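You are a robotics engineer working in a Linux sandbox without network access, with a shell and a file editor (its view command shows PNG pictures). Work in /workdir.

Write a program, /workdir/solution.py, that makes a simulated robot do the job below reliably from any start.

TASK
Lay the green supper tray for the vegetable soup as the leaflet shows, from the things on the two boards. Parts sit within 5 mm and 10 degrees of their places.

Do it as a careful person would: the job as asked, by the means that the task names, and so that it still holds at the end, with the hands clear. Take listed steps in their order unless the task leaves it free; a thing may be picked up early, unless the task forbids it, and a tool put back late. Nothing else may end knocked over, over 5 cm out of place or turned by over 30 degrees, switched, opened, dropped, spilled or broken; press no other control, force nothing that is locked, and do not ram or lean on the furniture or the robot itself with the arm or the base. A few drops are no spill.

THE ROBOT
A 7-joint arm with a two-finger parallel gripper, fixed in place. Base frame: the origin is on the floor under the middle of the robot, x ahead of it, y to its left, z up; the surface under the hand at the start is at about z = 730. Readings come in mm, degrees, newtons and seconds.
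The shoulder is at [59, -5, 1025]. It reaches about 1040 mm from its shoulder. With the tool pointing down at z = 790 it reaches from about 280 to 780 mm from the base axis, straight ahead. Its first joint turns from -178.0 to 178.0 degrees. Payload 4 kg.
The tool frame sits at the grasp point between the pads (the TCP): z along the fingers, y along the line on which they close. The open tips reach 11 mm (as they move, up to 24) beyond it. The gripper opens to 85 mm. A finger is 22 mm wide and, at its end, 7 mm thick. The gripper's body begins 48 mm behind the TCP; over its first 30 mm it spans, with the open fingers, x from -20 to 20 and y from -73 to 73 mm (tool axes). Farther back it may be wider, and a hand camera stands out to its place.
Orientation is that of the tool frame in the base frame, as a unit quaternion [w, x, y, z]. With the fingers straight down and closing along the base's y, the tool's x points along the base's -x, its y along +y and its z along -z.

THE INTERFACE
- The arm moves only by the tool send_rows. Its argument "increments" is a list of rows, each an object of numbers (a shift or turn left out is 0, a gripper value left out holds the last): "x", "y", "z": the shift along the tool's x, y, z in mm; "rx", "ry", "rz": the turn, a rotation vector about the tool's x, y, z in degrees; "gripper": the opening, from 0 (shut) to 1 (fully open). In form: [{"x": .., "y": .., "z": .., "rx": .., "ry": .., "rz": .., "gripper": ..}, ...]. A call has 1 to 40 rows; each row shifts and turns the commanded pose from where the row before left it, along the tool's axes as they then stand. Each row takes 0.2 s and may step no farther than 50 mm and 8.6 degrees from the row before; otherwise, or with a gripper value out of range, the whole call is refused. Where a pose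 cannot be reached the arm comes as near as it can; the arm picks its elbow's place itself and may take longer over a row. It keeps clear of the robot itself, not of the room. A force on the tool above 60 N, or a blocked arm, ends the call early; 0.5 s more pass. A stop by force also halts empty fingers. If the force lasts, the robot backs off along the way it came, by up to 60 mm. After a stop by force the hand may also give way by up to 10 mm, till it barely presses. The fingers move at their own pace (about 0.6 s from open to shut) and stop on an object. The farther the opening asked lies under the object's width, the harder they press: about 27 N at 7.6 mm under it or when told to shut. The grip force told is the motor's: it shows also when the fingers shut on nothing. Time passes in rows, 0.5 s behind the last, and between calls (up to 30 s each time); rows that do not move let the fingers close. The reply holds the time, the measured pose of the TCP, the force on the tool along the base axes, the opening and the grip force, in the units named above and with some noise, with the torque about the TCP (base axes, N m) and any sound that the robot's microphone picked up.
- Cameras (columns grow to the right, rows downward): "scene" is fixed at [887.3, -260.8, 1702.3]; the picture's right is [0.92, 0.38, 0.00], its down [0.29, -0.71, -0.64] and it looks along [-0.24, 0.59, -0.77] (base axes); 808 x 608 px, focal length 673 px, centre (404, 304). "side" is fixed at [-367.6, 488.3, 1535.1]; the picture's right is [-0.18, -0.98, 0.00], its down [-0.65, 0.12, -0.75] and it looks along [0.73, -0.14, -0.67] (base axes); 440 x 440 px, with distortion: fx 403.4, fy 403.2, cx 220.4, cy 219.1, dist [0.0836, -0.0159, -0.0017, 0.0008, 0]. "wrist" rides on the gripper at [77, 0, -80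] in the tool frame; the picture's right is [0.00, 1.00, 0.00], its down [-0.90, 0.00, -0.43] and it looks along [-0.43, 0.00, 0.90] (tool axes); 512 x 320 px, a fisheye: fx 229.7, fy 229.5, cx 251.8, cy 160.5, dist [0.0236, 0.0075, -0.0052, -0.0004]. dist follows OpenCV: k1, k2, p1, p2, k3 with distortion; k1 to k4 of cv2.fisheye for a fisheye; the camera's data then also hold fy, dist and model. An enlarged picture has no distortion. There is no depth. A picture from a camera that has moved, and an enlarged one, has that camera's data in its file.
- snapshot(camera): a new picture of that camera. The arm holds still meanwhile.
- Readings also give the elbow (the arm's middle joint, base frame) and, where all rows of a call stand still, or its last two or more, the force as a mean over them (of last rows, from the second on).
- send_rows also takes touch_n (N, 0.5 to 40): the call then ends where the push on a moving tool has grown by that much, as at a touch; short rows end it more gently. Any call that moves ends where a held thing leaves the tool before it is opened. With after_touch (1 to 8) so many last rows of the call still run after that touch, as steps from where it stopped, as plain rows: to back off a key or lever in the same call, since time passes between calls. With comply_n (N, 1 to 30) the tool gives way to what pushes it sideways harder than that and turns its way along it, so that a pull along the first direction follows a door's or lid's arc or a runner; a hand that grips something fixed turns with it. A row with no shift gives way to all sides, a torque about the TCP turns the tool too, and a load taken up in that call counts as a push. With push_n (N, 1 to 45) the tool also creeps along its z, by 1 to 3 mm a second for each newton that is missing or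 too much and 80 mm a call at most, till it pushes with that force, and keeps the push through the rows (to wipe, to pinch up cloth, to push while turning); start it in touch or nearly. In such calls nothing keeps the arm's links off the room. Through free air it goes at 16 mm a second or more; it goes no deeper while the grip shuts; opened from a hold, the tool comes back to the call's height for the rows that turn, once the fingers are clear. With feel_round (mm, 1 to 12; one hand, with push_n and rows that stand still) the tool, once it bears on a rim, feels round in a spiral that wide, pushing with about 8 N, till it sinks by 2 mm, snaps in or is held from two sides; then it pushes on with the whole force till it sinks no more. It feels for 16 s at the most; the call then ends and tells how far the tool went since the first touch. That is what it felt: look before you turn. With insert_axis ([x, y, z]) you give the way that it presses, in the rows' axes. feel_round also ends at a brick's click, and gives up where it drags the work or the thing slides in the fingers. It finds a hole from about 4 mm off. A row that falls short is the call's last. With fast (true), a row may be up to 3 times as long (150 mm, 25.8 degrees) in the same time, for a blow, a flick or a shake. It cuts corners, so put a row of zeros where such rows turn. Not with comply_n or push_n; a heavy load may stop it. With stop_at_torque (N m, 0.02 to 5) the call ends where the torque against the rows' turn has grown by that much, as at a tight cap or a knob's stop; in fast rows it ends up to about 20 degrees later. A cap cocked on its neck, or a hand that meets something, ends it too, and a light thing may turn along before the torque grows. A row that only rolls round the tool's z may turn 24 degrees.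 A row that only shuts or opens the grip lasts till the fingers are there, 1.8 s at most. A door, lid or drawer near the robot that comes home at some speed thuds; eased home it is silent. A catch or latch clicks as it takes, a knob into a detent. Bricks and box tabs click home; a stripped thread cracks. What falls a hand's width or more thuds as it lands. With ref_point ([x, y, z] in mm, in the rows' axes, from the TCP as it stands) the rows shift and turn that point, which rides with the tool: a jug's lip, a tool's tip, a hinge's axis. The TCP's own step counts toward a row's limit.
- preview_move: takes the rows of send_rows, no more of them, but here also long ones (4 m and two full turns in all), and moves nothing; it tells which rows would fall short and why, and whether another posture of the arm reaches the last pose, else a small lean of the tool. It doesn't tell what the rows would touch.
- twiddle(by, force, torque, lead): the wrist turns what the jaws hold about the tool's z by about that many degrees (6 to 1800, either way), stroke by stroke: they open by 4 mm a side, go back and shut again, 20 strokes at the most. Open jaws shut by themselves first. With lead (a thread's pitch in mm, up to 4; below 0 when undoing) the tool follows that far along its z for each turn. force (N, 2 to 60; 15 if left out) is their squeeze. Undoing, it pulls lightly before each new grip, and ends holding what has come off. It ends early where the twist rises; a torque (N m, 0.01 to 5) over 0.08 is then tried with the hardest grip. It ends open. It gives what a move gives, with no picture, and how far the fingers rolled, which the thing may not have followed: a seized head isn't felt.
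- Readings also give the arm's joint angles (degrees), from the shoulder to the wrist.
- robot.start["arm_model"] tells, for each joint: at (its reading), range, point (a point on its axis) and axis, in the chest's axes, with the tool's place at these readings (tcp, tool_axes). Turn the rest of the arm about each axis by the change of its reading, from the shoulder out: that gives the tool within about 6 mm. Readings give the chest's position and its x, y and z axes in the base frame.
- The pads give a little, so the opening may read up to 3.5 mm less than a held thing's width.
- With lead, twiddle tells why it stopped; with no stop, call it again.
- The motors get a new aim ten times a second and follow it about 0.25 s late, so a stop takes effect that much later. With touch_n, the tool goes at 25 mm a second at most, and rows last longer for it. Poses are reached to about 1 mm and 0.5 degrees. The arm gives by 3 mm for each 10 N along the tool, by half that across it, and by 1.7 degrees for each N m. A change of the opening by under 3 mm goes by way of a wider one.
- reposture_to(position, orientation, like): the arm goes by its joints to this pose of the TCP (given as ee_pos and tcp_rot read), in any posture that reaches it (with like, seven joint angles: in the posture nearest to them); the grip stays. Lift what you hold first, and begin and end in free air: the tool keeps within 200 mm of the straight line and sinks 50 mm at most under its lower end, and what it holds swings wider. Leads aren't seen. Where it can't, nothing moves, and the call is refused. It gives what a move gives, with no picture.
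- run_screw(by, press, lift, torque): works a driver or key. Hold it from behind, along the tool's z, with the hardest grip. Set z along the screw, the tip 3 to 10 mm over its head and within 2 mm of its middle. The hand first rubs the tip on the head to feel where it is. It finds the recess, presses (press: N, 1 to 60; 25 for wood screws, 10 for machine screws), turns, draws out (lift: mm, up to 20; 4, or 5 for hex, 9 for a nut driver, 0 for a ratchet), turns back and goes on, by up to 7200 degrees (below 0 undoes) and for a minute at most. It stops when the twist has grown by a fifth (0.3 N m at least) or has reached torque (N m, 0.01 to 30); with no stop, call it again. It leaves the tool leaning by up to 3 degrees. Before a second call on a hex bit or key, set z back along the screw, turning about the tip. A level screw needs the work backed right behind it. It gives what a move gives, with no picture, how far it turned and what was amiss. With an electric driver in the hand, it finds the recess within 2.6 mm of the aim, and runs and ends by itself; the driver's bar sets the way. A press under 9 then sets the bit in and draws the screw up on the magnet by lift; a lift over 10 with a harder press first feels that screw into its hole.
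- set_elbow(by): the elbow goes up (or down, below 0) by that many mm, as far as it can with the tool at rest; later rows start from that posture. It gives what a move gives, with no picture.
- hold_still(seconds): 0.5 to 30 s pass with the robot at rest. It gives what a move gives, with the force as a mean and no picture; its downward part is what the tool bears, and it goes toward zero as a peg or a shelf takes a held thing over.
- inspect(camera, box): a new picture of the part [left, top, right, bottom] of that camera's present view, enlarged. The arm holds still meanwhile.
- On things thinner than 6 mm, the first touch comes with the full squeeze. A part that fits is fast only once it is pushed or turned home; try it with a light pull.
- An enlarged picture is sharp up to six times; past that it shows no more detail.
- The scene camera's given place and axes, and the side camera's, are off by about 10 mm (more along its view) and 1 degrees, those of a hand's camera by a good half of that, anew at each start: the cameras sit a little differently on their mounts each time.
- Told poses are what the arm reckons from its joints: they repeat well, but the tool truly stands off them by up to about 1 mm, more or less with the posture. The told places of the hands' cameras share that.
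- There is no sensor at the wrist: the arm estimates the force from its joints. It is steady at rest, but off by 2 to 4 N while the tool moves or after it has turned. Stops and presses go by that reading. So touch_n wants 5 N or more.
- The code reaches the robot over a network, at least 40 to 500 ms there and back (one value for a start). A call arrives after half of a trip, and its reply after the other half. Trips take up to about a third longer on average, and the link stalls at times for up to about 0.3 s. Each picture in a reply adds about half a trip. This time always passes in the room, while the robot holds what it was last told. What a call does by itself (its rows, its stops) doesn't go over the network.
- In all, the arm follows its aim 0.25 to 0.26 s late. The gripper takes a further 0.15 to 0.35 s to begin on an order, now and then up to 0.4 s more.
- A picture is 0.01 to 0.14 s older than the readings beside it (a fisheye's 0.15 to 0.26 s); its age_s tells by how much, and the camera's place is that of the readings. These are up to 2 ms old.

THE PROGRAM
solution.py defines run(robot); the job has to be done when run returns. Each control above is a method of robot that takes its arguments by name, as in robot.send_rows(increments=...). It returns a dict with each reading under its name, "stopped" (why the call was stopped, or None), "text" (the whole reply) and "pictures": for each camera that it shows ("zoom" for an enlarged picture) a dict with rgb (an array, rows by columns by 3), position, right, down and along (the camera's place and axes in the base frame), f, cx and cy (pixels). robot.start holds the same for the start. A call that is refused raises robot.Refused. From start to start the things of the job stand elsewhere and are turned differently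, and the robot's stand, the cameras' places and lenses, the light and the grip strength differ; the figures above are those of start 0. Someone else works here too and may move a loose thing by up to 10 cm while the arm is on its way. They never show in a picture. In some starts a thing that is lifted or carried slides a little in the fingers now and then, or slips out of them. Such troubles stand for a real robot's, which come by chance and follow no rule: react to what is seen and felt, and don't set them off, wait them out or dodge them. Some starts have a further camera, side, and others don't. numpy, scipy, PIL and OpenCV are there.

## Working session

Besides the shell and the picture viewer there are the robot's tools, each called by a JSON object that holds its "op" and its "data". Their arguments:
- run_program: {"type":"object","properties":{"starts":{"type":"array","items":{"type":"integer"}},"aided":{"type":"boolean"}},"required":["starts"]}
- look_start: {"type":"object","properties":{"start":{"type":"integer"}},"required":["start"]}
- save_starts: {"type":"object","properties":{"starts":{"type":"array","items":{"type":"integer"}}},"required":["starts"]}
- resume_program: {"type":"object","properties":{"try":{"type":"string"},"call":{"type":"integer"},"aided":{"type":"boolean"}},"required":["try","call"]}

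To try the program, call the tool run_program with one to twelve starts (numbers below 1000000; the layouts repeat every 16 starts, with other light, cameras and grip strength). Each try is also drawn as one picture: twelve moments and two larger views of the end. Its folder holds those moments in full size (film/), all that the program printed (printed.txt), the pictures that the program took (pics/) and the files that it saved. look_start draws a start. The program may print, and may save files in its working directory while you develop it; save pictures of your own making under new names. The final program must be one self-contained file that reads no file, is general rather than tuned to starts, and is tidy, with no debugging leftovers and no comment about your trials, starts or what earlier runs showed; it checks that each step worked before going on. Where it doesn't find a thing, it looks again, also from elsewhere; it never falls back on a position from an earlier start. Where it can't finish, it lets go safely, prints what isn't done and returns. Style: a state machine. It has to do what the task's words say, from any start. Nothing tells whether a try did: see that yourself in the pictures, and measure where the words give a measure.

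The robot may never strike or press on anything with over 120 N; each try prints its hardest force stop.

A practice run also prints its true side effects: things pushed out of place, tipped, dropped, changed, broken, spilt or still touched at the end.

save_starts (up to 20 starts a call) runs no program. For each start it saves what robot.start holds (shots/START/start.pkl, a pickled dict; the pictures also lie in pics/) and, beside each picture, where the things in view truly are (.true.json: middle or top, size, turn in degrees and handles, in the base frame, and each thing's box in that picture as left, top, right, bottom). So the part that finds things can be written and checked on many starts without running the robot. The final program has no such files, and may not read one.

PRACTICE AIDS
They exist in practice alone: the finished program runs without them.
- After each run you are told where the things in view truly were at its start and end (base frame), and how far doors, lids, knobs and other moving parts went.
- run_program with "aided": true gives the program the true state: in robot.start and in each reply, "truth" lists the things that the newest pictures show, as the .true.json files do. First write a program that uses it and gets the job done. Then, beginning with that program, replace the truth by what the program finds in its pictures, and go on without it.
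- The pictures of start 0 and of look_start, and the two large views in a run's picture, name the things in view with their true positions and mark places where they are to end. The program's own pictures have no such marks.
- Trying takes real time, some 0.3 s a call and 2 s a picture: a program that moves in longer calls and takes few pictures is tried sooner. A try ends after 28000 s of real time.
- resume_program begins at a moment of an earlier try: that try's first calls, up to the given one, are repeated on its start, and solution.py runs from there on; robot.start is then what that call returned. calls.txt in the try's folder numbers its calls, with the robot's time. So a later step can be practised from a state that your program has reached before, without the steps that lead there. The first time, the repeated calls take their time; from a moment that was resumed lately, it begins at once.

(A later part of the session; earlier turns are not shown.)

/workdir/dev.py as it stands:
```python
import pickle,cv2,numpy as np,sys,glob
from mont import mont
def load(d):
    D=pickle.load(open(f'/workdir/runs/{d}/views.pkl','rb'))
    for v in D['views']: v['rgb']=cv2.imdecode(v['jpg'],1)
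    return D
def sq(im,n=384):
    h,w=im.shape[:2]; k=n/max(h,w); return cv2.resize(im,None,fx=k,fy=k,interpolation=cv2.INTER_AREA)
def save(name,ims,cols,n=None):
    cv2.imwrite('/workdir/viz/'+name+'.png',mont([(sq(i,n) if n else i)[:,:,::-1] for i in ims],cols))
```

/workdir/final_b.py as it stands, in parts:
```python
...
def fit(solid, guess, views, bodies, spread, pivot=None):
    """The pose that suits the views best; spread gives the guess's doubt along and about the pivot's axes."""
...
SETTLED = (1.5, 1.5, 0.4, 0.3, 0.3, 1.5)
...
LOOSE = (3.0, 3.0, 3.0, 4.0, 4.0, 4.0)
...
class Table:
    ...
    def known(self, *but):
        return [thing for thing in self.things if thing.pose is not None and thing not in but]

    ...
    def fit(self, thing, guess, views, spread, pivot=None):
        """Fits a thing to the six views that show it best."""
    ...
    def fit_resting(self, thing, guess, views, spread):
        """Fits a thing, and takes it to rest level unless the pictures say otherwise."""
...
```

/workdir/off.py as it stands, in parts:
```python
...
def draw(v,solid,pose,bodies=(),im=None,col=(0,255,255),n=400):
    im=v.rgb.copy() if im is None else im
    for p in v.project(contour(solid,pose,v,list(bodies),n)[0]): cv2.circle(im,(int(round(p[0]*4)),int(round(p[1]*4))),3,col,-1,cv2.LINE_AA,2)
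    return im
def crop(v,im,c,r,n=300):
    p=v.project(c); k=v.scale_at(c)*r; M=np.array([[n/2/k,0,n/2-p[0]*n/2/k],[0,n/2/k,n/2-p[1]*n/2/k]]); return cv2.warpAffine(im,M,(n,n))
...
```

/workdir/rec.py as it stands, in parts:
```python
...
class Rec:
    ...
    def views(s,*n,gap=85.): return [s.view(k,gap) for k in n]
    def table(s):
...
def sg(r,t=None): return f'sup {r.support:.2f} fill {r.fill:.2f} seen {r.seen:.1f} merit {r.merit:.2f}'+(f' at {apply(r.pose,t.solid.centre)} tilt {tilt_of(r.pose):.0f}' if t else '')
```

```bash
cd /workdir && cat src/g_arm.py src/h_eyes.py src/i_plan.py; cat rec.py dv.py t8.py t10.py
```

```text
# ---------------------------------------------------------------- the arm

UPPER_ARM, FOREARM, WRIST_TO_TCP = 420.8, 314.4, 309.5


class Posture(typing.NamedTuple):
    """The distance from shoulder to wrist, the angles of the last three joints, and the elbow's place."""
    stretch: np.ndarray
    twist: np.ndarray
    bend: np.ndarray
    roll: np.ndarray
    elbow: np.ndarray


class Arm:
    """Moves the tool to absolute poses and keeps the latest readings."""

    def __init__(self, robot):
        self.robot = robot
        self.shoulder = np.add(robot.start["chest position"], robot.start["arm_model"]["point"][1])
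        self.note(robot.start)
        self.aim = self.tool.copy()

    def note(self, reading):
        self.reading = reading
        w, x, y, z = reading["tcp_rot"]
        self.tool = frame(reading["ee_pos"], Rotation.from_quat([x, y, z, w]).as_rotvec(degrees=True))
        self.gap = float(np.clip(reading["finger_gap"], 0, FULL_GAP))
        self.elbow = np.array(reading["elbow"], float)
        self.roll = reading["joint angles"][6]

    def bodies(self, camera):
        """The parts of the robot that may stand in a camera's way."""
        if camera.on_hand:
            return [(fingers_solid(round(self.gap)), self.tool)]
        wrist = apply(self.tool, (0, 0, -WRIST_TO_TCP))
        links = boxes_solid([bar(self.shoulder, self.elbow, 50, 50), bar(self.elbow, wrist, 50, 50)])
        return [(hand_solid(round(self.gap)), self.tool), (links, np.eye(4))]

    def posture(self, poses):
        """The arm's posture at tool poses, with the elbow at its highest."""
        line = poses[..., :3, 3] - WRIST_TO_TCP * poses[..., :3, 2] - self.shoulder
        stretch, way = np.linalg.norm(line, axis=-1, keepdims=True), unit(line)
        along = (UPPER_ARM ** 2 - FOREARM ** 2 + stretch ** 2) / (2 * stretch)
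        elbow = along * way + np.sqrt(np.maximum(UPPER_ARM ** 2 - along ** 2, 0)) * unit(UP - way[..., 2:] * way)
        forearm = ((line - elbow)[..., None] * poses[..., :3, :3]).sum(-2)
        twist = angle_between(np.cross(elbow, line), np.cross(line - elbow, poses[..., :3, 2]))
        return Posture(stretch[..., 0], twist, angle_between(forearm, UP), bearing(forearm), self.shoulder + elbow)

    def strain(self, poses):
        """Zero for an easy pose, one at the edge of what the arm can do."""
        stretch, twist, bend, roll, _ = self.posture(poses)
        return np.max([(stretch - 670) / 50, (400 - stretch) / 70, (twist - 105) / 40, (40 - bend) / 22,
                       (bend - 95) / 15, (abs(roll) - 120) / 35], axis=0).clip(0)

    def is_wound(self):
        """Whether the wrist has flipped over, or a joint has wound up nearly to its end."""
        _, _, swivel, _, twist, bend, roll = self.reading["joint angles"]
        return bend < 0 or abs(swivel) > 70 or abs(twist) > 155 or abs(roll) > 170

    def path(self, start, goal, step):
        """Poses from a start to a goal, turning the way that the wrist's roll allows."""
        sweep = wrap(bearing(goal[:3, 3] - self.shoulder) - bearing(start[:3, 3] - self.shoulder))
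        roll = self.posture(start).roll
        if difference(start, self.tool)[1] < 10 and abs(self.roll) > 120:
            roll = self.roll + wrap(roll - self.roll)
        return np.array([start] + line_of_poses(start, goal, step, self.posture(goal).roll - roll + sweep))

    def follow(self, poses, gap=None, **options):
        """Sends the tool through poses; returns why it stopped on the way, or None."""
        for first in range(0, len(poses), 40):
            line = [self.aim] + poses[first:first + 40]
            rows = []
            for before, after in zip(line, line[1:]):
                change = inverse(before) @ after
                row = dict(zip(("x", "y", "z", "rx", "ry", "rz"), map(float, [*change[:3, 3], *rotation_of(change)])))
                rows.append(row if gap is None else dict(row, gripper=float(np.clip(gap / FULL_GAP, 0, 1))))
            self.note(self.robot.send_rows(increments=rows, **options))
            distance, angle = difference(line[-1], self.tool)
            if self.reading["stopped"] or distance > 8 or angle > 4:
                self.aim = self.tool.copy()
                return self.reading["stopped"] or "fell short"
            self.aim = line[-1]
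            self.trust_reading(0.25)
        return None

    def trust_reading(self, share):
        error = inverse(self.aim) @ self.tool
        self.aim = self.aim @ frame(share * error[:3, 3], share * rotation_of(error))

    def move(self, goal, step=40.0, **options):
        return self.follow(line_of_poses(self.aim, goal, step), **options)

    def rise_to(self, height):
        self.move(raised(self.aim, max(height - self.aim[2, 3], 0)))

    def settle(self, goal, within=0.6):
        """Moves to a pose and works off what the joints' friction leaves of the way."""
        for attempt in range(4):
            stopped = self.move(goal)
            if stopped or np.linalg.norm((self.tool - goal)[:2, 3]) < within * (1 + attempt / 4):
                return stopped
            self.trust_reading(0.4)
        return None

    def is_at(self, pose, within=4.5):
        distance, angle = difference(self.tool, pose)
        return distance < within and angle < 4

    def set_gap(self, gap):
        self.follow([self.aim] * 2, gap)

    def raise_elbow(self):
        """Brings the elbow back up where it has drifted to one side."""
        sag = self.posture(self.tool).elbow[2] - self.elbow[2]
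        if sag > 20:
            self.note(self.robot.set_elbow(by=float(min(sag, 300))))

    def unwind(self, point):
        """Goes by the joints to the plainest posture with the tool at a point, pointing down."""
        yaw = float(bearing(point - self.shoulder))
        x, y, z, w = Rotation.from_matrix(tool_pose(point, yaw)[:3, :3]).as_quat().tolist()
        with contextlib.suppress(self.robot.Refused):
            self.note(self.robot.reposture_to(position=point.tolist(), orientation=[w, x, y, z],
                                              like=[yaw, 17, 0, 90, 0, 73, 0]))
            self.aim = self.tool.copy()


# ---------------------------------------------------------------- looking

SIGHT = unit([-0.24, 0.0, 0.97])
ATTITUDES = np.array([tool_pose((0, 0, 0), yaw, lean)
                      for yaw, *lean in grid(range(0, 360, 15), range(-30, 31, 10), range(-40, 51, 10))])


class Eyes:
    """Takes enlarged pictures, and finds tool poses from which the hand's camera sees a point well."""

    def __init__(self, robot, arm):
        self.robot, self.arm = robot, arm
        cameras = [Camera(name, picture, arm.tool) for name, picture in robot.start["pictures"].items()]
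        self.wrist = next(camera for camera in cameras if camera.on_hand)
        self.fixed = [camera for camera in cameras if not camera.on_hand]

    def picture(self, camera, box):
        picture = self.robot.inspect(camera=camera.name, box=box)["pictures"]["zoom"]
        return View(picture, camera, self.arm.tool, self.arm.bodies(camera))

    def zoom(self, camera, centre, radius):
        box = camera.box(centre, radius, self.arm.tool)
        return [self.picture(camera, box)] if box else []

    def blocked(self, camera, centre, radius):
        """The share of a level patch that the arm hides from a fixed camera."""
        patch = centre + radius * grid(np.linspace(-0.7, 0.7, 7), np.linspace(-0.7, 0.7, 7), [0])
        return hidden(patch, camera.pose(self.arm.tool), self.arm.bodies(camera)).mean()

    def look(self, centre, radius):
        """Views of a ball from the hand's camera and from each fixed one that the arm leaves a fair sight."""
        clear = [camera for camera in self.fixed if self.blocked(camera, centre, radius) < 0.6]
        return [view for camera in (self.wrist, *clear) for view in self.zoom(camera, centre, radius)]

    def glance(self):
        """Wide views from all cameras."""
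        ahead = apply(self.wrist.pose(self.arm.tool), (0, -60, 300))
        return self.zoom(self.wrist, ahead, 270) + [self.picture(camera, [0, 0, *camera.size.tolist()])
                                                    for camera in self.fixed]

    def vantage(self, table, target, distance, direction, roll):
        """An easy, safe tool pose that looks at a target in about that direction and with about that wrist roll."""
        poses = ATTITUDES.copy()
        sights = poses[:, :3, :3] @ SIGHT
        poses[:, :3, 3] = target - distance * sights - poses[:, :3, :3] @ self.wrist.mount[:3, 3]
        points = apply(poses, hand_points(FULL_GAP)[0][::30]), apply(poses, hand_points(FULL_GAP)[1][::30])
        points = np.concatenate(points, axis=1)
        lack = (np.maximum(table.outskirts(points)[1] + 20, table.z + HEADROOM) - points[..., 2]).max(1).clip(0)
        poses[:, :3, 3] -= (lack / -np.minimum(sights[:, 2], -0.3))[:, None] * sights
        costs = angle_between(sights, direction) / 10 + abs(self.arm.posture(poses).roll - roll) / 40
        costs += 4 * self.arm.strain(poses) ** 2 + lack / 30 + (180 - tilt_of(poses)) / 60
        return poses[costs.argmin()]


# ---------------------------------------------------------------- planning

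HEADROOM, CLEARANCE, HOVER = 150.0, 26.0, 14.0
AWKWARD, REGRIP, HOPELESS = 14.0, 5.0, 30.0
DETOURS = grid([0, -45, 45, -90, 90], [0, -35, 35])


class Plan(typing.NamedTuple):
    """How to hold a part, the turn about its axis with which it is set down, and where, if not in its seat."""
    grip: Grip
    turn: np.ndarray
    cost: float
    aside: np.ndarray = None


def strain_cost(strain):
    return 4 * strain ** 2 + 20 * (strain - 1).clip(0)


def hindrance(arm, table, relief, tools, gap, run_up):
    """How awkward it is for the arm, and how tight for the hand, to come to each of the tool poses."""
    ways = tools[:, None] @ frame(grid([0], [0], np.linspace(-run_up, 0, 4)))
    strain = np.max([arm.strain(tools), arm.strain(raised(tools, 100)), arm.strain(raised(ways[:, 0], 50))], axis=0)
    costs = strain_cost(strain) + ((180 - tilt_of(tools) - 55).clip(0) / 10) ** 2
    easy = costs < HOPELESS
    fingers, rest = hand_points(round(gap))
    fingers, rest = apply(ways[easy], fingers), apply(ways[easy][:, ::3], rest) - 4 * UP
    costs[easy] += ((5 - relief.room(fingers).min((1, 2))).clip(0) / 2.5) ** 2
    costs[easy] += ((14 - relief.room(rest).min((1, 2))).clip(0) / 6) ** 2
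    costs[easy] += (table.outskirts(rest[:, :, ::5])[1] - rest[:, :, ::5, 2]).max((1, 2)).clip(0) / 15
    return costs


def choose_grip(arm, table, part, start, goal, failed=(), limit=np.inf):
    """The grip that best suits a part's start, its goal and the way between, avoiding tool poses that have failed."""
    reliefs = [table.relief(pose[:3, 3], 300, 1.5, part) for pose in (start, goal)]
    turns, best = part.turns, Plan(part.grips[0], np.eye(4), limit)
    swings = angle_between((start @ turns)[:, None, :3, 0], (goal @ turns)[:, :3, 0]) if part.period else 0
    for grip in part.grips:
        if grip.cost >= best.cost:
            continue
        picks, places = start @ turns @ grip.pose, goal @ turns @ grip.hanging
        costs = grip.cost + hindrance(arm, table, reliefs[0], picks, grip.opening, grip.run_up)[:, None]
        rolls = arm.posture(picks).roll[:, None]
        costs += abs(rolls - arm.roll) / 400
        for tool in failed:
            costs += 3 * (angle_between(picks[:, :3, :3].swapaxes(1, 2), tool[:3, :3].T).max(1) < 20)[:, None]
        if costs.min() >= best.cost:
            continue
        costs = costs + hindrance(arm, table, reliefs[1], places, grip.release, grip.run_up)
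        costs += abs(rolls - arm.posture(places).roll) / 90 * (0.3 + (180 - tilt_of(places)) / 30)
        costs += np.maximum(swings - 90, 0) / 20
        for i, j in zip(*np.unravel_index(costs.argsort(axis=None)[:40], costs.shape)):
            if costs[i, j] >= best.cost:
                break
            cost = costs[i, j] + strain_cost(arm.strain(raised(arm.path(picks[i], places[j], 80), 50)).max())
            if cost < best.cost:
                turned = grip._replace(pose=turns[i] @ grip.pose, hanging=turns[i] @ grip.hanging)
                best = Plan(turned, turns[j] @ inverse(turns[i]), cost)
    return best


def make_plan(arm, table, part, failed, due):
    """Plans for a part's seat, or for a place to rest it: if it is not due, or if gripping it anew is easier."""
    best = choose_grip(arm, table, part, part.pose, part.seat, failed)
    best = best if due else best._replace(cost=np.inf)
    total, stages = best.cost, [(0.0, part.seat)]
    for rest in part.rests:
        if best.cost < AWKWARD:
            break
        targets = sorted(stages, key=lambda stage: stage[0])[:3]
        for place in table.resting_places(part, rest):
            onward = min(total, 3 * HOPELESS)
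            for cost, goal in targets:
                onward = REGRIP + cost + choose_grip(arm, table, part, place, goal, limit=onward - cost - REGRIP).cost
            stages.append((onward, place))
            plan = choose_grip(arm, table, part, part.pose, place, failed, total - onward)
            if plan.cost < total - onward:
                best, total = plan._replace(aside=place), plan.cost + onward
    return best


def high_road(arm, table, goal):
    """A line of poses on which the empty hand passes over everything, ending above a goal."""
    line = arm.path(arm.aim, goal, 40)
    points = apply(line, np.concatenate(hand_points(round(arm.gap)))[::2])
    ceiling = np.maximum(table.outskirts(points)[1] + 16, table.z + HEADROOM)
    heights = line[:, 2, 3] + (ceiling - points[..., 2]).max(1).clip(0)
    line[:, 2, 3] = np.minimum(np.maximum.accumulate(heights), np.maximum.accumulate(heights[::-1])[::-1])
    return line


def low_road(arm, table, goal, load):
    """A line of poses that keeps a load low over the table and goes round tall things, ending above a goal."""
    straight = arm.path(arm.aim, goal, 20)
    body = np.r_[np.concatenate(hand_points(round(arm.gap)))[::2],
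                 apply(inverse(arm.tool) @ load.pose, load.solid.cloud[::15])]
    way = (straight[-1] - straight[0])[:3, 3]
    relief = table.relief(straight[:, :3, 3].mean(0), abs(way).max() / 2 + 400, 4, load)
    relief.widen(16)
    rows = np.arange(len(straight))
    waves = np.sin(np.pi * np.outer(rows / rows[-1], (1, 2))) * min(np.hypot(*way[:2]) / 300, 1)

    def detour(sizes):
        line = frame(np.outer(waves @ sizes, unit(np.cross(UP, way)))) @ straight
        points = apply(line, body)
        lack = np.maximum(table.outskirts(points)[1] - points[..., 2], relief.depth(points)).max(1) + CLEARANCE
        heights = ndimage.maximum_filter1d(line[:, 2, 3] + lack.clip(0), 3)
        line[:, 2, 3] = (heights - 18 * abs(rows - rows[:, None])).max(1)
        brink = np.mean((-apply(inverse(table.strip), line[:, :3, 3])[:, 1]).clip(0) ** 2) / 130
        return line[:, 2, 3].mean() + brink + abs(sizes).sum() / 12 + 8 * strain_cost(arm.strain(line).max()), line

    return min(map(detour, DETOURS), key=lambda choice: choice[0])[1]


def route(arm, table, goal, load=None):
    """Rows for the arm that end above a goal; load is the part in the hand."""
    line = low_road(arm, table, goal, load) if load else high_road(arm, table, goal)
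    step = 30 if load else 48
    return [pose for start, end in zip([arm.aim, *line], line) for pose in line_of_poses(start, end, step)]


# offline access to the pictures of a run without logging
from off import *
import json
np.set_printoptions(precision=1,suppress=True,linewidth=200)
class Rec:
    def __init__(s,d,start_from):
        s.d=f'/workdir/runs/{d}'; s.start=pickle.load(open(f'/workdir/runs/{start_from}/start.pkl','rb')); s.arm=Arm(FakeRobot(s.start))
        s.cams={n:Camera(n,p,s.arm.tool) for n,p in s.start['pictures'].items()}
        calls=[l.split() for l in open(s.d+'/calls.txt')]; ins=[int(c[0]) for c in calls if c[-1]=='inspect']
        fs=sorted(glob.glob(s.d+'/pics/*_zoom.png'),key=lambda f:int(os.path.basename(f).split('_')[0])); assert len(fs)==len(ins),(len(fs),len(ins))
        s.P={}; tool=s.arm.tool
        for n,f in zip(ins,fs):
            j=json.load(open(f[:-4]+'.json')); name=next((k for k,c in s.cams.items() if not c.on_hand and np.linalg.norm(c.mount[:3,3]-j['position'])<2),'wrist')
            if name=='wrist': tool=told_pose(j)@inverse(s.cams['wrist'].mount)
            s.P[n]=dict(j,file=f,cam=name,tool=tool)
        s.groups=[]
        for n in ins:
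            if s.groups and s.groups[-1][-1]==n-1: s.groups[-1].append(n)
            else: s.groups.append([n])
    def view(s,n,gap=85.):
        p=dict(s.P[n]); p['rgb']=np.ascontiguousarray(cv2.imread(p['file'])[:,:,::-1]); a=s.arm; a.tool=a.aim=p['tool']; a.gap=gap; po=a.posture(a.tool); a.elbow=po.elbow; a.roll=float(po.roll); c=s.cams[p['cam']]
        v=View(p,c,a.tool,a.bodies(c)); v.n=n; return v
    def views(s,*n,gap=85.): return [s.view(k,gap) for k in n]
    def table(s):
        f=s.d+'/table.pkl'; tb=Table(730.)
        if not os.path.exists(f):
            tb.spot_tray(s.views(*s.groups[0])); V=s.views(*sum(s.groups[1:8],[])); tb.z,sc=calibrate(V,tb.strip[:3,3],730.); tb.take_stock(V)
            pickle.dump((tb.z,tb.strip,[t.pose for t in tb.things],{k:(c.correction,c.white) for k,c in s.cams.items()}),open(f,'wb'))
        tb.z,tb.strip,ps,cs=pickle.load(open(f,'rb'))
        for t,p in zip(tb.things,ps): t.pose=p
        for k,c in s.cams.items(): c.correction,c.white=cs[k]
        return tb
def sg(r,t=None): return f'sup {r.support:.2f} fill {r.fill:.2f} seen {r.seen:.1f} merit {r.merit:.2f}'+(f' at {apply(r.pose,t.solid.centre)} tilt {tilt_of(r.pose):.0f}' if t else '')
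from off import *
np.set_printoptions(precision=1,suppress=True,linewidth=200)
class Run:
    def __init__(s,d):
        s.d=glob.glob(f'/workdir/runs/{d}')[0]; s.R=[]
        with open(s.d+'/views.pkl','rb') as f:
            while True:
                try: s.R.append(pickle.load(f))
                except EOFError: break
        s.start=pickle.load(open(s.d+'/start.pkl','rb')); s.arm=Arm(FakeRobot(s.start)); s.cams={n:Camera(n,p,s.arm.tool) for n,p in s.start['pictures'].items()}
        for r in s.R: s.cams[r['cam']].correction=r['corr']; s.cams[r['cam']].white=r['white']
    def view(s,n):
        r=dict(s.R[n]); r['rgb']=np.ascontiguousarray(cv2.imdecode(r['jpg'],1)[:,:,::-1]); a=s.arm; a.tool,a.gap,a.elbow=r['tool'],r['gap'],r['elbow']; a.aim=a.tool; c=s.cams[r['cam']]
        v=View(r,c,r['tool'],a.bodies(c)); v.n=n; return v
    def views(s,*n): return [s.view(k) for k in n]
    def table(s,n):
        r=s.R[n]; tb=Table(r['z']); tb.strip=r['strip']
        for t,p,l in zip(tb.things,r['poses'],r['laid']): t.pose,t.laid=p,l
        return tb
    def show(s,ns,cols=4,size=400,which=None,name='t'):
        ims=[]
        for n in ns:
            v=s.view(n); tb=s.table(n); im=v.rgb.copy(); k=s.R[n]['part']
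            for t in [tb.things[i] for i in (which if which is not None else [k] if k else [])]: im=draw(v,t.solid,t.pose,im=im,n=150)
            cv2.putText(im,f"{n} {s.R[n]['state']}",(5,25),0,.8,(255,255,0),2); ims.append(im)
        save(name,ims,cols,size)
from rec import *
R=Rec('031_start75','032_start75'); tb=R.table(); print(R.groups[8:])
block,salt=tb.parts[:2]; block.pose=block.seat; print(salt.centre)
ims=[]
for g,a in (((71,72,73),None),((76,77,78),81),((83,84,85),88),((90,91,92),95),((106,107,108),111),((113,114,115),118),((120,121,122),125)):
    V=R.views(*g); ok=tb.track(salt,V); r=tb.fit_resting(salt,salt.pose,V,LOOSE); print(g,ok,sg(r,salt))
    if a:
        v=R.views(a,gap=45.); gl=tb.fit(salt,salt.pose,v,SHIFTED); print('   glimpse',sg(gl,salt),np.array(salt.offset_between(gl.pose,salt.pose)))
        ims+=[draw(V[0],salt.solid,salt.pose,n=80),draw(v[0],salt.solid,gl.pose,im=draw(v[0],salt.solid,salt.pose,n=150),col=(255,0,0),n=150)]
save('t',ims,4,400)
from rec import *
R=Rec('031_start87','032_start87'); tb=R.table()
G=[g for g in R.groups if g[0]>330]; T={int(l.split()[0]):float(l.split()[1]) for l in open(R.d+'/calls.txt')}
ims=[]
for g in G:
    im=cv2.resize(cv2.imread(R.P[g[0]]['file']),(160,160)); cv2.putText(im,f'{g[0]} {T[g[0]]:.0f}',(2,16),0,.55,(0,255,255),2); ims.append(im)
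print(len(ims)); ims+=[ims[0]*0]*(-len(ims)%10)
cv2.imwrite('viz/t.png',np.vstack([np.hstack(ims[i:i+10]) for i in range(0,len(ims),10)]))
```

```bash
cd /workdir && cat off.py; sed -n 415,475p runs/031_start87/calls.txt | awk '{printf "%s:%s:%s  ", $1,$2,$NF}'; echo; cat runs/031_start87/printed.txt; ls runs | tail -30; nproc; df -h /workdir | tail -1
```

```text
# offline access to survey datasets
from dev import *
import os,time,types,tr as TR
for f in sorted(glob.glob('/workdir/src/[a-i]_*.py')):
    if '0.py' not in f: exec(compile(open(f).read(),f,'exec'))
class FakeRobot:
    def __init__(s,start): s.start=start
def survey(s,recal=False):
    d=os.path.basename(glob.glob(f'/workdir/runs/0[01]?_start{s}')[0]); D=load(d); arm=Arm(FakeRobot(D['start']))
    cams={n:Camera(n,p,arm.tool) for n,p in D['start']['pictures'].items()}; V=[]
    for v in D['views']:
        arm.tool,arm.gap,arm.elbow=v['tool'],v['gap'],v['elbow']; c=cams[v['cam']]; V.append(View(v,c,v['tool'],arm.bodies(c)))
    T=TR.truth(s%16); f=f'/workdir/runs/{d}/cal.pkl'
    if recal or not os.path.exists(f):
        t=time.time(); z,sc=calibrate(V,np.array(T['green supper tray']['centre']),730.)
        print(s,len(V),'z',round(z,2),'scatter',round(sc,2),'wrist',np.round(np.r_[cams['wrist'].correction[:3,3],rotation_of(cams['wrist'].correction)],1),round(time.time()-t,1),flush=True)
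        pickle.dump(dict(z=z,cams={k:c.correction for k,c in cams.items()},own=[v.own for v in V]),open(f,'wb'))
    C=pickle.load(open(f,'rb'))
    for k in cams: cams[k].correction=C['cams'][k]
    for v,o in zip(V,C['own']): v.own=o
    for c in cams.values(): c.white=cloth_white([v.rgb for v in V if v.camera is c])
    return V,T,C['z'],arm
def draw(v,solid,pose,bodies=(),im=None,col=(0,255,255),n=400):
    im=v.rgb.copy() if im is None else im
    for p in v.project(contour(solid,pose,v,list(bodies),n)[0]): cv2.circle(im,(int(round(p[0]*4)),int(round(p[1]*4))),3,col,-1,cv2.LINE_AA,2)
    return im
def crop(v,im,c,r,n=300):
    p=v.project(c); k=v.scale_at(c)*r; M=np.array([[n/2/k,0,n/2-p[0]*n/2/k],[0,n/2/k,n/2-p[1]*n/2/k]]); return cv2.warpAffine(im,M,(n,n))
if __name__=='__main__':
    for s in range(16,32): survey(s,True)
415:496.6:inspect  416:500.1:send_rows  417:500.2:inspect  418:500.4:inspect  419:500.5:inspect  420:504.3:send_rows  421:504.4:inspect  422:504.6:inspect  423:504.7:inspect  424:510.7:send_rows  425:510.8:inspect  426:511.0:inspect  427:511.1:inspect  428:514.5:send_rows  429:515.5:send_rows  430:515.6:inspect  431:516.6:send_rows  432:518.8:send_rows  433:520.2:send_rows  434:522.2:send_rows  435:522.4:inspect  436:522.5:inspect  437:522.6:inspect  438:524.1:send_rows  439:524.2:inspect  440:524.4:inspect  441:524.5:inspect  442:527.0:send_rows  443:529.4:send_rows  444:529.5:inspect  445:529.6:inspect  446:529.8:inspect  447:531.8:send_rows  448:537.2:send_rows  449:538.6:send_rows  450:540.0:send_rows  451:542.3:send_rows  452:542.4:inspect  453:542.5:inspect  454:542.7:inspect  455:545.1:send_rows  456:545.2:inspect  457:548.7:send_rows  458:548.8:inspect  459:551.6:send_rows  460:551.7:inspect  461:551.8:inspect  462:552.0:inspect  463:552.1:inspect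  464:552.3:inspect  465:552.4:inspect  466:554.6:send_rows  467:554.8:inspect  468:554.9:inspect  469:559.2:send_rows  470:559.3:inspect  471:561.0:send_rows  472:561.1:inspect  473:563.9:send_rows  474:564.0:inspect  475:567.4:send_rows  
Not done, as the toast rack could not be put in its place: toast rack, toast, toast, toast, spoon.
027_start102
028_start102
029_start102
030_start61
030_start62
030_start63
030_start64
030_start65
030_start66
030_start67
030_start68
030_start69
030_start70
030_start71
030_start72
031_start73
031_start74
031_start75
031_start76
031_start77
031_start78
031_start79
031_start80
031_start81
031_start82
031_start83
031_start87
032_start75
032_start77
032_start87
2
/dev/vda        252G   12G   70G  15% /
```

```bash
cd /workdir && cat > t11.py <<'E'
from rec import *
R=Rec('031_start87','032_start87'); tb=R.table()
print([g for g in R.groups if 330<g[0]<520])
for p in tb.parts[:11]: p.pose=p.seat
rack=tb.parts[7]; toasts=tb.parts[8:11]
ims=[]
for g,gap in (((421,422,423),85),((425,426,427),85),((435,436,437),11),((439,440,441),11),((444,445,446),11),((452,453,454),85),((456,),85),((458,),85)):
    V=R.views(*g,gap=gap)
    a=tb.fit(rack,rack.pose,V,SETTLED); r=tb.fit_resting(rack,rack.pose,V,LOOSE)
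    print(g,[R.P[n]['cam'] for n in g],'settled',sg(a,rack),'| resting',sg(r,rack))
    for v in V: ims.append(crop(v,draw(v,rack.solid,rack.pose,[(t.solid,t.pose) for t in tb.known(rack)],n=150),rack.centre,110))
save('t',ims,6,260)
E
python t11.py
```

```text
[[332, 333, 334], [336, 337, 338], [340, 341, 342], [344, 345, 346], [348, 349, 350], [353], [358, 359, 360], [362, 363, 364], [367, 368, 369], [375, 376, 377], [379, 380, 381], [384], [389, 390, 391], [393, 394, 395], [398, 399, 400], [409, 410, 411], [413, 414, 415], [417, 418, 419], [421, 422, 423], [425, 426, 427], [430], [435, 436, 437], [439, 440, 441], [444, 445, 446], [452, 453, 454], [456], [458], [460, 461, 462, 463, 464, 465], [467, 468], [470], [472], [474], [476], [478], [480, 481, 482], [484, 485, 486], [488], [491], [493, 494, 495, 496, 497, 498, 499], [501], [503], [505], [509], [511], [513], [515, 516, 517], [519, 520, 521]]
(421, 422, 423) ['wrist', 'scene', 'side'] settled sup 0.36 fill 0.26 seen 1.1 merit 0.19 at [560.5 145.4 747.6] tilt 0 | resting sup 0.36 fill 0.26 seen 1.1 merit 0.19 at [560.4 145.6 747.6] tilt 0
(425, 426, 427) ['wrist', 'scene', 'side'] settled sup 0.35 fill 0.21 seen 1.5 merit 0.14 at [560.5 145.8 747.7] tilt 0 | resting sup 0.34 fill 0.21 seen 1.5 merit 0.14 at [560.5 145.9 747.7] tilt 0
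(435, 436, 437) ['wrist', 'scene', 'side'] settled sup 0.36 fill 0.22 seen 1.4 merit 0.15 at [560.8 146.3 747.6] tilt 0 | resting sup 0.35 fill 0.21 seen 1.4 merit 0.15 at [560.6 146.6 747.5] tilt 0
(439, 440, 441) ['wrist', 'scene', 'side'] settled sup 0.38 fill 0.26 seen 1.4 merit 0.20 at [560.4 146.3 747.6] tilt 0 | resting sup 0.38 fill 0.27 seen 1.4 merit 0.20 at [559.9 146.8 747.5] tilt 0
(444, 445, 446) ['wrist', 'scene', 'side'] settled sup 0.33 fill 0.17 seen 1.3 merit 0.11 at [560.6 146.  747.6] tilt 0 | resting sup 0.33 fill 0.17 seen 1.3 merit 0.11 at [560.2 146.4 747.5] tilt 0
(452, 453, 454) ['wrist', 'scene', 'side'] settled sup 0.37 fill 0.26 seen 1.3 merit 0.19 at [560.6 146.  747.6] tilt 0 | resting sup 0.36 fill 0.26 seen 1.3 merit 0.19 at [560.5 146.1 747.6] tilt 0
(456,) ['wrist'] settled sup 0.30 fill 0.09 seen 0.5 merit 0.05 at [561.3 146.7 747.5] tilt 0 | resting sup 0.31 fill 0.09 seen 0.5 merit 0.05 at [561.5 146.6 748.6] tilt 0
(458,) ['wrist'] settled sup 0.30 fill 0.32 seen 0.2 merit 0.19 at [560.9 145.9 747.5] tilt 0 | resting sup 0.34 fill 0.26 seen 0.2 merit 0.18 at [562.5 148.3 747.5] tilt 0
```

View /workdir/viz/t.png

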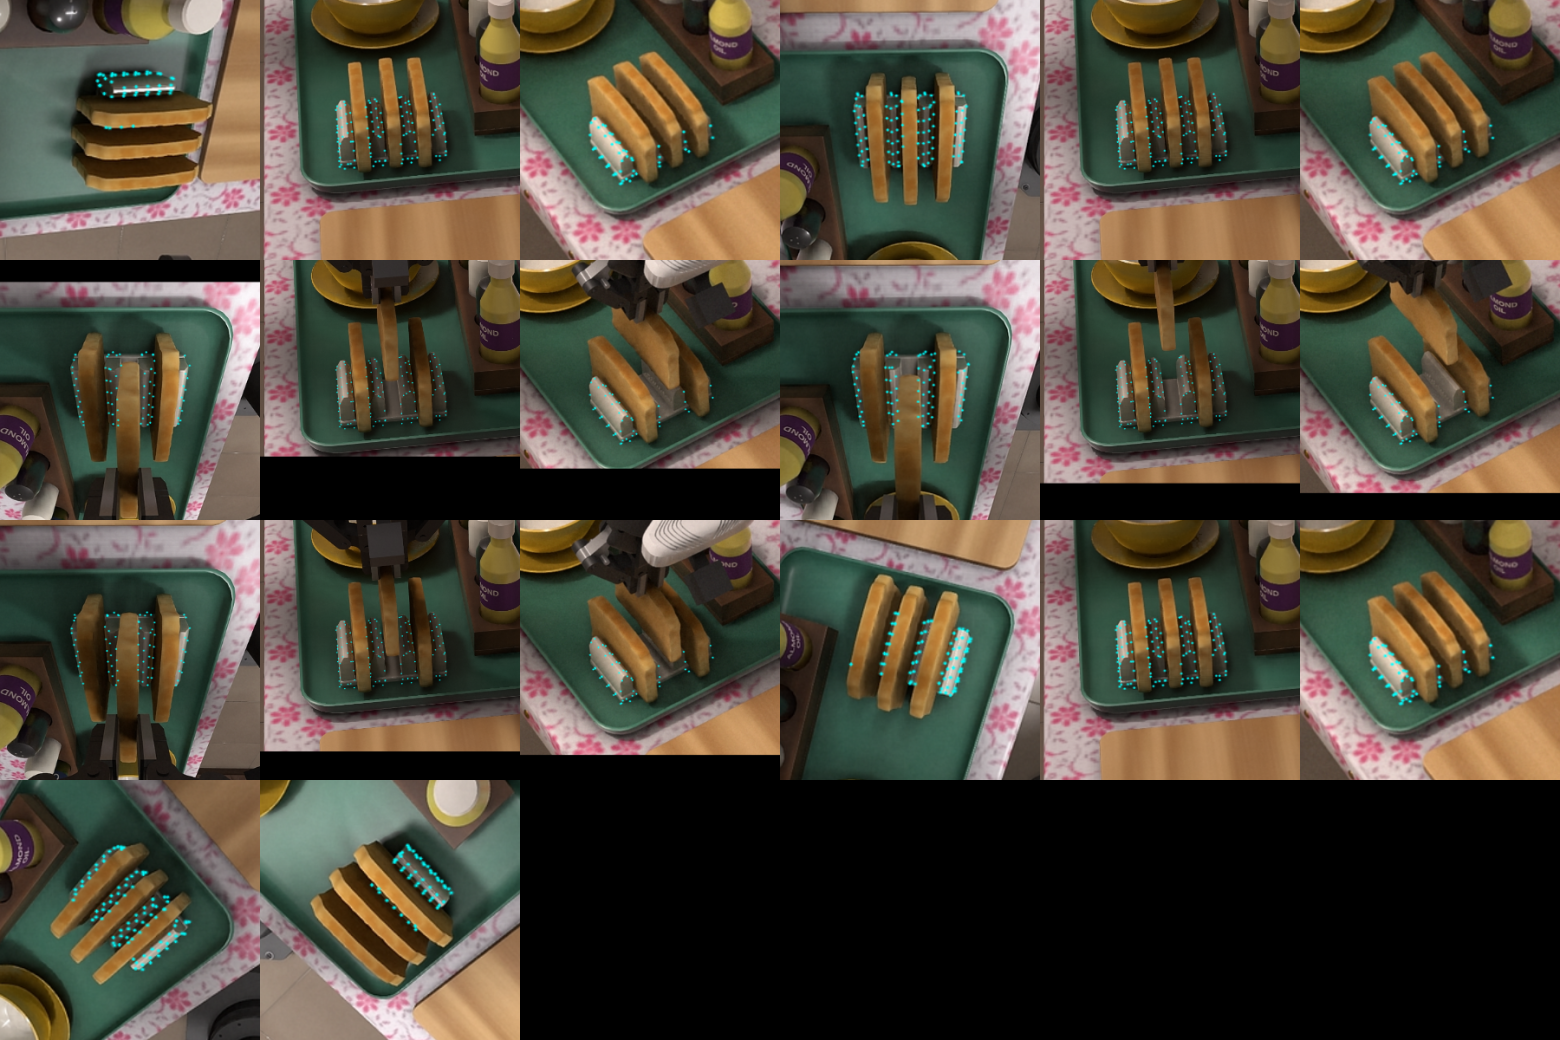

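```bash
cd /workdir && cat t9.py; cat exp/devtail.py; cat exp/drop2.py; cat b.sh; cat det4.py; cat sub.py
```

```text
from rec import *
R=Rec('031_start77','032_start77'); tb=R.table(); print(R.groups[8:])
block,salt,pep=tb.parts[:3]; block.pose=block.seat; salt.pose=salt.seat; print(pep.centre)
ims=[]
true=flat(497,-340,739)
for g,a in (((103,104,105),None),((107,108,109),112),((114,115,116),None),((118,119,120),None),((122,123,124,126,128),None),((130,131,132),135),((142,143,144),147),((149,150,151),154)):
    V=R.views(*g)
    if len(g)>3: s=tb.search(pep,V,flat(*pep.centre[:2],tb.z),(190,190),True); tb.put(pep,s.pose); ok='search'
    else: ok=tb.track(pep,V)
    r=tb.fit_resting(pep,pep.pose,V,LOOSE); print(g,ok,sg(r,pep),'| true:',sg(tb.fit_resting(pep,true,V,LOOSE),pep))
    ims+=[draw(V[0],pep.solid,pep.pose,n=80)]
    if a:
        v=R.views(a,gap=45.); gl=tb.fit(pep,pep.pose,v,SHIFTED); print('   glimpse',sg(gl,pep),np.array(pep.offset_between(gl.pose,pep.pose)))
        ims+=[draw(v[0],pep.solid,gl.pose,im=draw(v[0],pep.solid,pep.pose,n=150),col=(255,0,0),n=150)]
save('t',ims,4,400)


# ======== development tail
import pickle, time, os
LOG = open('log.txt', 'w')
def log(*a): print(*a, file=LOG, flush=True)
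np.set_printoptions(precision=1, suppress=True, linewidth=200)
DEV = dict(truth=[], n=0, job=None)
NAMES = {'tray': 'green supper tray', 'saucer': 'yellow saucer', 'bowl': 'yellow bowl', 'spoon': 'yellow spoon', 'toast': 'toast half'}
def true_of(thing):
    c = [t for t in DEV['truth'] if t['name'] == NAMES.get(thing.name, thing.name) and 'centre' in t]
    if not c or thing.pose is None: return ''
    t = min(c, key=lambda t: np.linalg.norm(t['centre'] - thing.centre))
    return f"TRUE err {thing.centre - t['centre']} yaw {wrap(bearing(thing.pose[:3, 0]) - t['yaw'], thing.period or .01):.1f} tilt {t['tilt']}"
_follow = Arm.follow
def follow(s, poses, gap=None, **o):
    st = _follow(s, poses, gap, **o); r = s.reading
    extra = ' / '.join(l for l in r['text'].split('\n') if ':' not in l[:32] and 'joints allow' not in l or l.startswith('sound') or l.startswith('heard'))
    log('    f', len(poses), f"t{r['time']}", 'z', round(s.tool[2, 3] - 730), 'err', s.tool[:3, 3] - poses[-1][:3, 3], rotation_of(inverse(poses[-1]) @ s.tool), 'F', r['contact_force'], 'gap', r['finger_gap'], 'j', np.round(r['joint angles'][2:]).astype(int)[[0, 2, 3, 4]], o or '', (st or '')[:70], extra[:200])
    return st
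Arm.follow = follow
_unwind = Arm.unwind
def unwind(s, p):
    log('    UNWIND from', s.reading['joint angles']); _unwind(s, p); log('    to', s.reading['joint angles'], s.tool[:3, 3] - p)
Arm.unwind = unwind
def picture(s, camera, box):
    r = s.robot.inspect(camera=camera.name, box=box); p = r['pictures']['zoom']
    if 'truth' in r: DEV['truth'] = [t for t in DEV['truth'] if t['name'] not in {u['name'] for u in r['truth']}] + list(r['truth'])
    v = View(p, camera, s.arm.tool, s.arm.bodies(camera)); v.n = DEV['n']; DEV['n'] += 1; j = DEV['job']
    d = {k: p[k] for k in p if k != 'rgb'}
    d.update(jpg=cv2.imencode('.jpg', p['rgb'][:, :, ::-1], [1, 95, cv2.IMWRITE_JPEG_SAMPLING_FACTOR, cv2.IMWRITE_JPEG_SAMPLING_FACTOR_444])[1], cam=camera.name, tool=s.arm.tool, gap=s.arm.gap, elbow=s.arm.elbow, truth=r.get('truth'), state=DEV['state'],
             poses=[t.pose for t in j.table.things], laid=[t.laid for t in j.table.things], z=j.table.z, strip=j.table.strip, corr=camera.correction, white=camera.white, mount=camera.mount, held=j.held, part=j.table.things.index(j.part) if j.part else None)
    with open('views.pkl', 'ab') as f: pickle.dump(d, f)
    log('    pic', v.n, camera.name)
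    return v
Eyes.picture = picture
_fit = Table.fit
def tfit(s, thing, guess, views, spread, pivot=None):
    r = _fit(s, thing, guess, views, spread, pivot)
    if DEV['state'] not in ('survey',) and not DEV.get('quiet'):
        log('      fit', thing.name, spread[0], len(views), f'sup {r.support:.2f} fill {r.fill:.2f} seen {r.seen:.1f}', 'moved', apply(r.pose, thing.solid.centre) - apply(guess, thing.solid.centre), rotation_of(r.pose @ inverse(guess)))
    return r
Table.fit = tfit
_search = Table.search
def tsearch(s, thing, *a, **k):
    DEV['quiet'] = True; r = _search(s, thing, *a, **k); DEV['quiet'] = False
    log('      search', thing.name, f'sup {r.support:.2f} fill {r.fill:.2f} seen {r.seen:.1f}', apply(inverse(s.strip), apply(r.pose, thing.solid.centre)), 'tilt', round(tilt_of(r.pose)))
    return r
Table.search = tsearch
def wrap_state(name):
    f = getattr(Job, name)
    def g(s):
        DEV.update(job=s, state=name); t0 = time.process_time(); log(name.upper(), s.part.name if s.part else '', f"t{s.arm.reading['time']}")
        r = f(s); p = s.part; note = ''
        if name == 'inspect' and r is State.APPROACH:
            A = p.pose @ s.plan.grip.pose; note = f'cost {s.plan.cost:.1f} lean {180 - tilt_of(A):.0f} strain {s.arm.strain(A):.1f} at {apply(inverse(s.table.strip), p.pose[:3, 3])} tilt {tilt_of(p.pose):.0f} grip {apply(s.plan.grip.pose, (0, 0, tip_reach(s.plan.grip.width)))}' + ('' if s.plan.aside is None else f' ASIDE {apply(inverse(s.table.strip), s.plan.aside[:3, 3])} {tilt_of(s.plan.aside):.0f}')
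        if name in ('align', 'lift') and s.held is not None:
            h = p.nearest_turn(s.held, inverse(s.plan.grip.hanging)); g = inverse(s.plan.grip.hanging)
            note = f'hold change {apply(h, p.solid.centre) - apply(g, p.solid.centre)} {rotation_of(h @ inverse(g))} support {true_of(p.support) if name == "align" else ""}'
        if name == 'verify': note = f'offset {np.array(p.offset_between(p.pose, s.goal))} {(inverse(s.goal) @ p.pose)[:3, 3]}'
        if name == 'review': note = ' '.join(str(np.array(q.offset_between(q.pose, q.seat))) for q in s.table.parts)
        if name == 'survey': note = f'z {s.table.z:.1f} ' + ''.join(f'\n   {q.name} {true_of(q)}' for q in s.table.things if true_of(q))
        log('  =>', name, r.name, f'cpu {time.process_time() - t0:.1f}', note, true_of(p) if p and name in ('inspect', 'approach', 'align', 'verify', 'lift') else '')
        DEV.setdefault('trace', []).append(name)
        return r
    setattr(Job, name, g)
for _s in State:
    if _s is not State.END: wrap_state(_s.name.lower())
def run(robot):
    t0 = time.time(); pickle.dump(robot.start, open('start.pkl', 'wb')); job = Job(robot); job.run()
    print('real', round(time.time() - t0), {k: v for k, v in collections.Counter(DEV['trace']).items() if k in ('survey', 'search', 'inspect', 'grasp', 'put_back', 'lost', 'release', 'review')})

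# ======== practice: lets go of some parts while they move
DROPS = None
_carry = Job.carry
def carry(s):
    global DROPS
    if DROPS is None:
        rng = np.random.default_rng(int(s.robot.start['pictures']['scene']['rgb'].sum()) % 100000)
        w = np.array([1, 2, 2, 2, 2, 1, 1, 1, 1, 1, 1, 1.5]); DROPS = {int(k): rng.uniform(.15, .9) for k in rng.choice(12, 4, replace=False, p=w / w.sum())}
    k = s.table.things.index(s.part) - 3
    if k not in DROPS: return _carry(s)
    share = DROPS.pop(k); poses = route(s.arm, s.table, s.goal_tool(s.part.sunk + HOVER), s.part); n = max(int(share * len(poses)) - 2, 1)
    line = [s.arm.aim] + poses[:n + 2]; rows = []
    for i, (a, b) in enumerate(zip(line, line[1:])):
        c = inverse(a) @ b; rows.append(dict(zip(('x', 'y', 'z', 'rx', 'ry', 'rz'), map(float, [*c[:3, 3], *rotation_of(c)])), gripper=0 if i < n else min((s.plan.grip.opening + 6) / 85, 1)))
    s.arm.note(s.robot.send_rows(increments=rows[:40])); s.arm.aim = s.arm.tool.copy(); s.lost_hold()
    log('DROP', s.part.name, round(share, 2), apply(inverse(s.table.strip), s.part.pose[:3, 3])); print('drop', s.part.name, round(share, 2), end='; ')
    s.arm.move(s.arm.aim @ frame((0, 0, -70))); s.arm.set_gap(0)
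    return State.LOST
Job.carry = carry
_give_up = Job.give_up
def give_up(s):
    _give_up(s); p = s.sought or s.part; print('gave up', s.trouble); log('SKIP', s.trouble)
    if p not in s.table.parts or s.tries['skip',] > 3: return State.END
    s.tries['skip',] += 1; s.sought = None
    for q in [p] + [q for q in s.table.parts if q.support is p]: s.table.parts.remove(q)
    return State.CHOOSE
Job.give_up = give_up
#!/bin/bash
cd /workdir; ./build.sh src/[a-j]_*.py "$@"
from col1 import *
NAME={'tray':'green supper tray','saucer':'yellow saucer','bowl':'yellow bowl','spoon':'yellow spoon'}
def err(t,pose,P):
    ks=[k for k in P if k.startswith({'toast':'toast half'}.get(t.name,NAME.get(t.name,t.name)))]
    c=lambda p: apply(p,t.solid.centre); k=min(ks,key=lambda k:np.linalg.norm(c(P[k][1])-c(pose)))
    return c(pose)-c(P[k][1]),wrap(bearing(pose[:3,0])-bearing(P[k][1][:3,0]),t.period or .01),P[k][2]
if __name__=='__main__':
  for s in map(int,sys.argv[1:]):
    V,T,z,arm=survey(s); P=truthposes(T); F=P['green supper tray'][1]; tb=Table(z); t0=time.time(); tb.strip=flat(*F[:2,3],z,bearing(F[:3,0]))@flat(12,-15,0,4)
    ok=tb.take_stock(V)
    print(s,ok,np.round(apply(inverse(F),tb.strip[:3,3])[:2]),round(bearing(tb.strip[:3,0])),' '.join('--' if t.pose is None else f"{np.hypot(*err(t,t.pose,P)[0][:2]):.0f},{abs(err(t,t.pose,P)[1]):.0f}" for t in tb.things),[round(apply(inverse(F),b.centre)[0]) for b in tb.boards if b.pose is not None],round(time.time()-t0),flush=True)
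    pickle.dump([t.pose for t in tb.things],open(f'/tmp/poses{s}.pkl','wb'))
def sub(f,a,b):
    f='/workdir/src/'+f; s=open(f).read(); assert a in s,(f,a); open(f,'w').write(s.replace(a,b,1))
```

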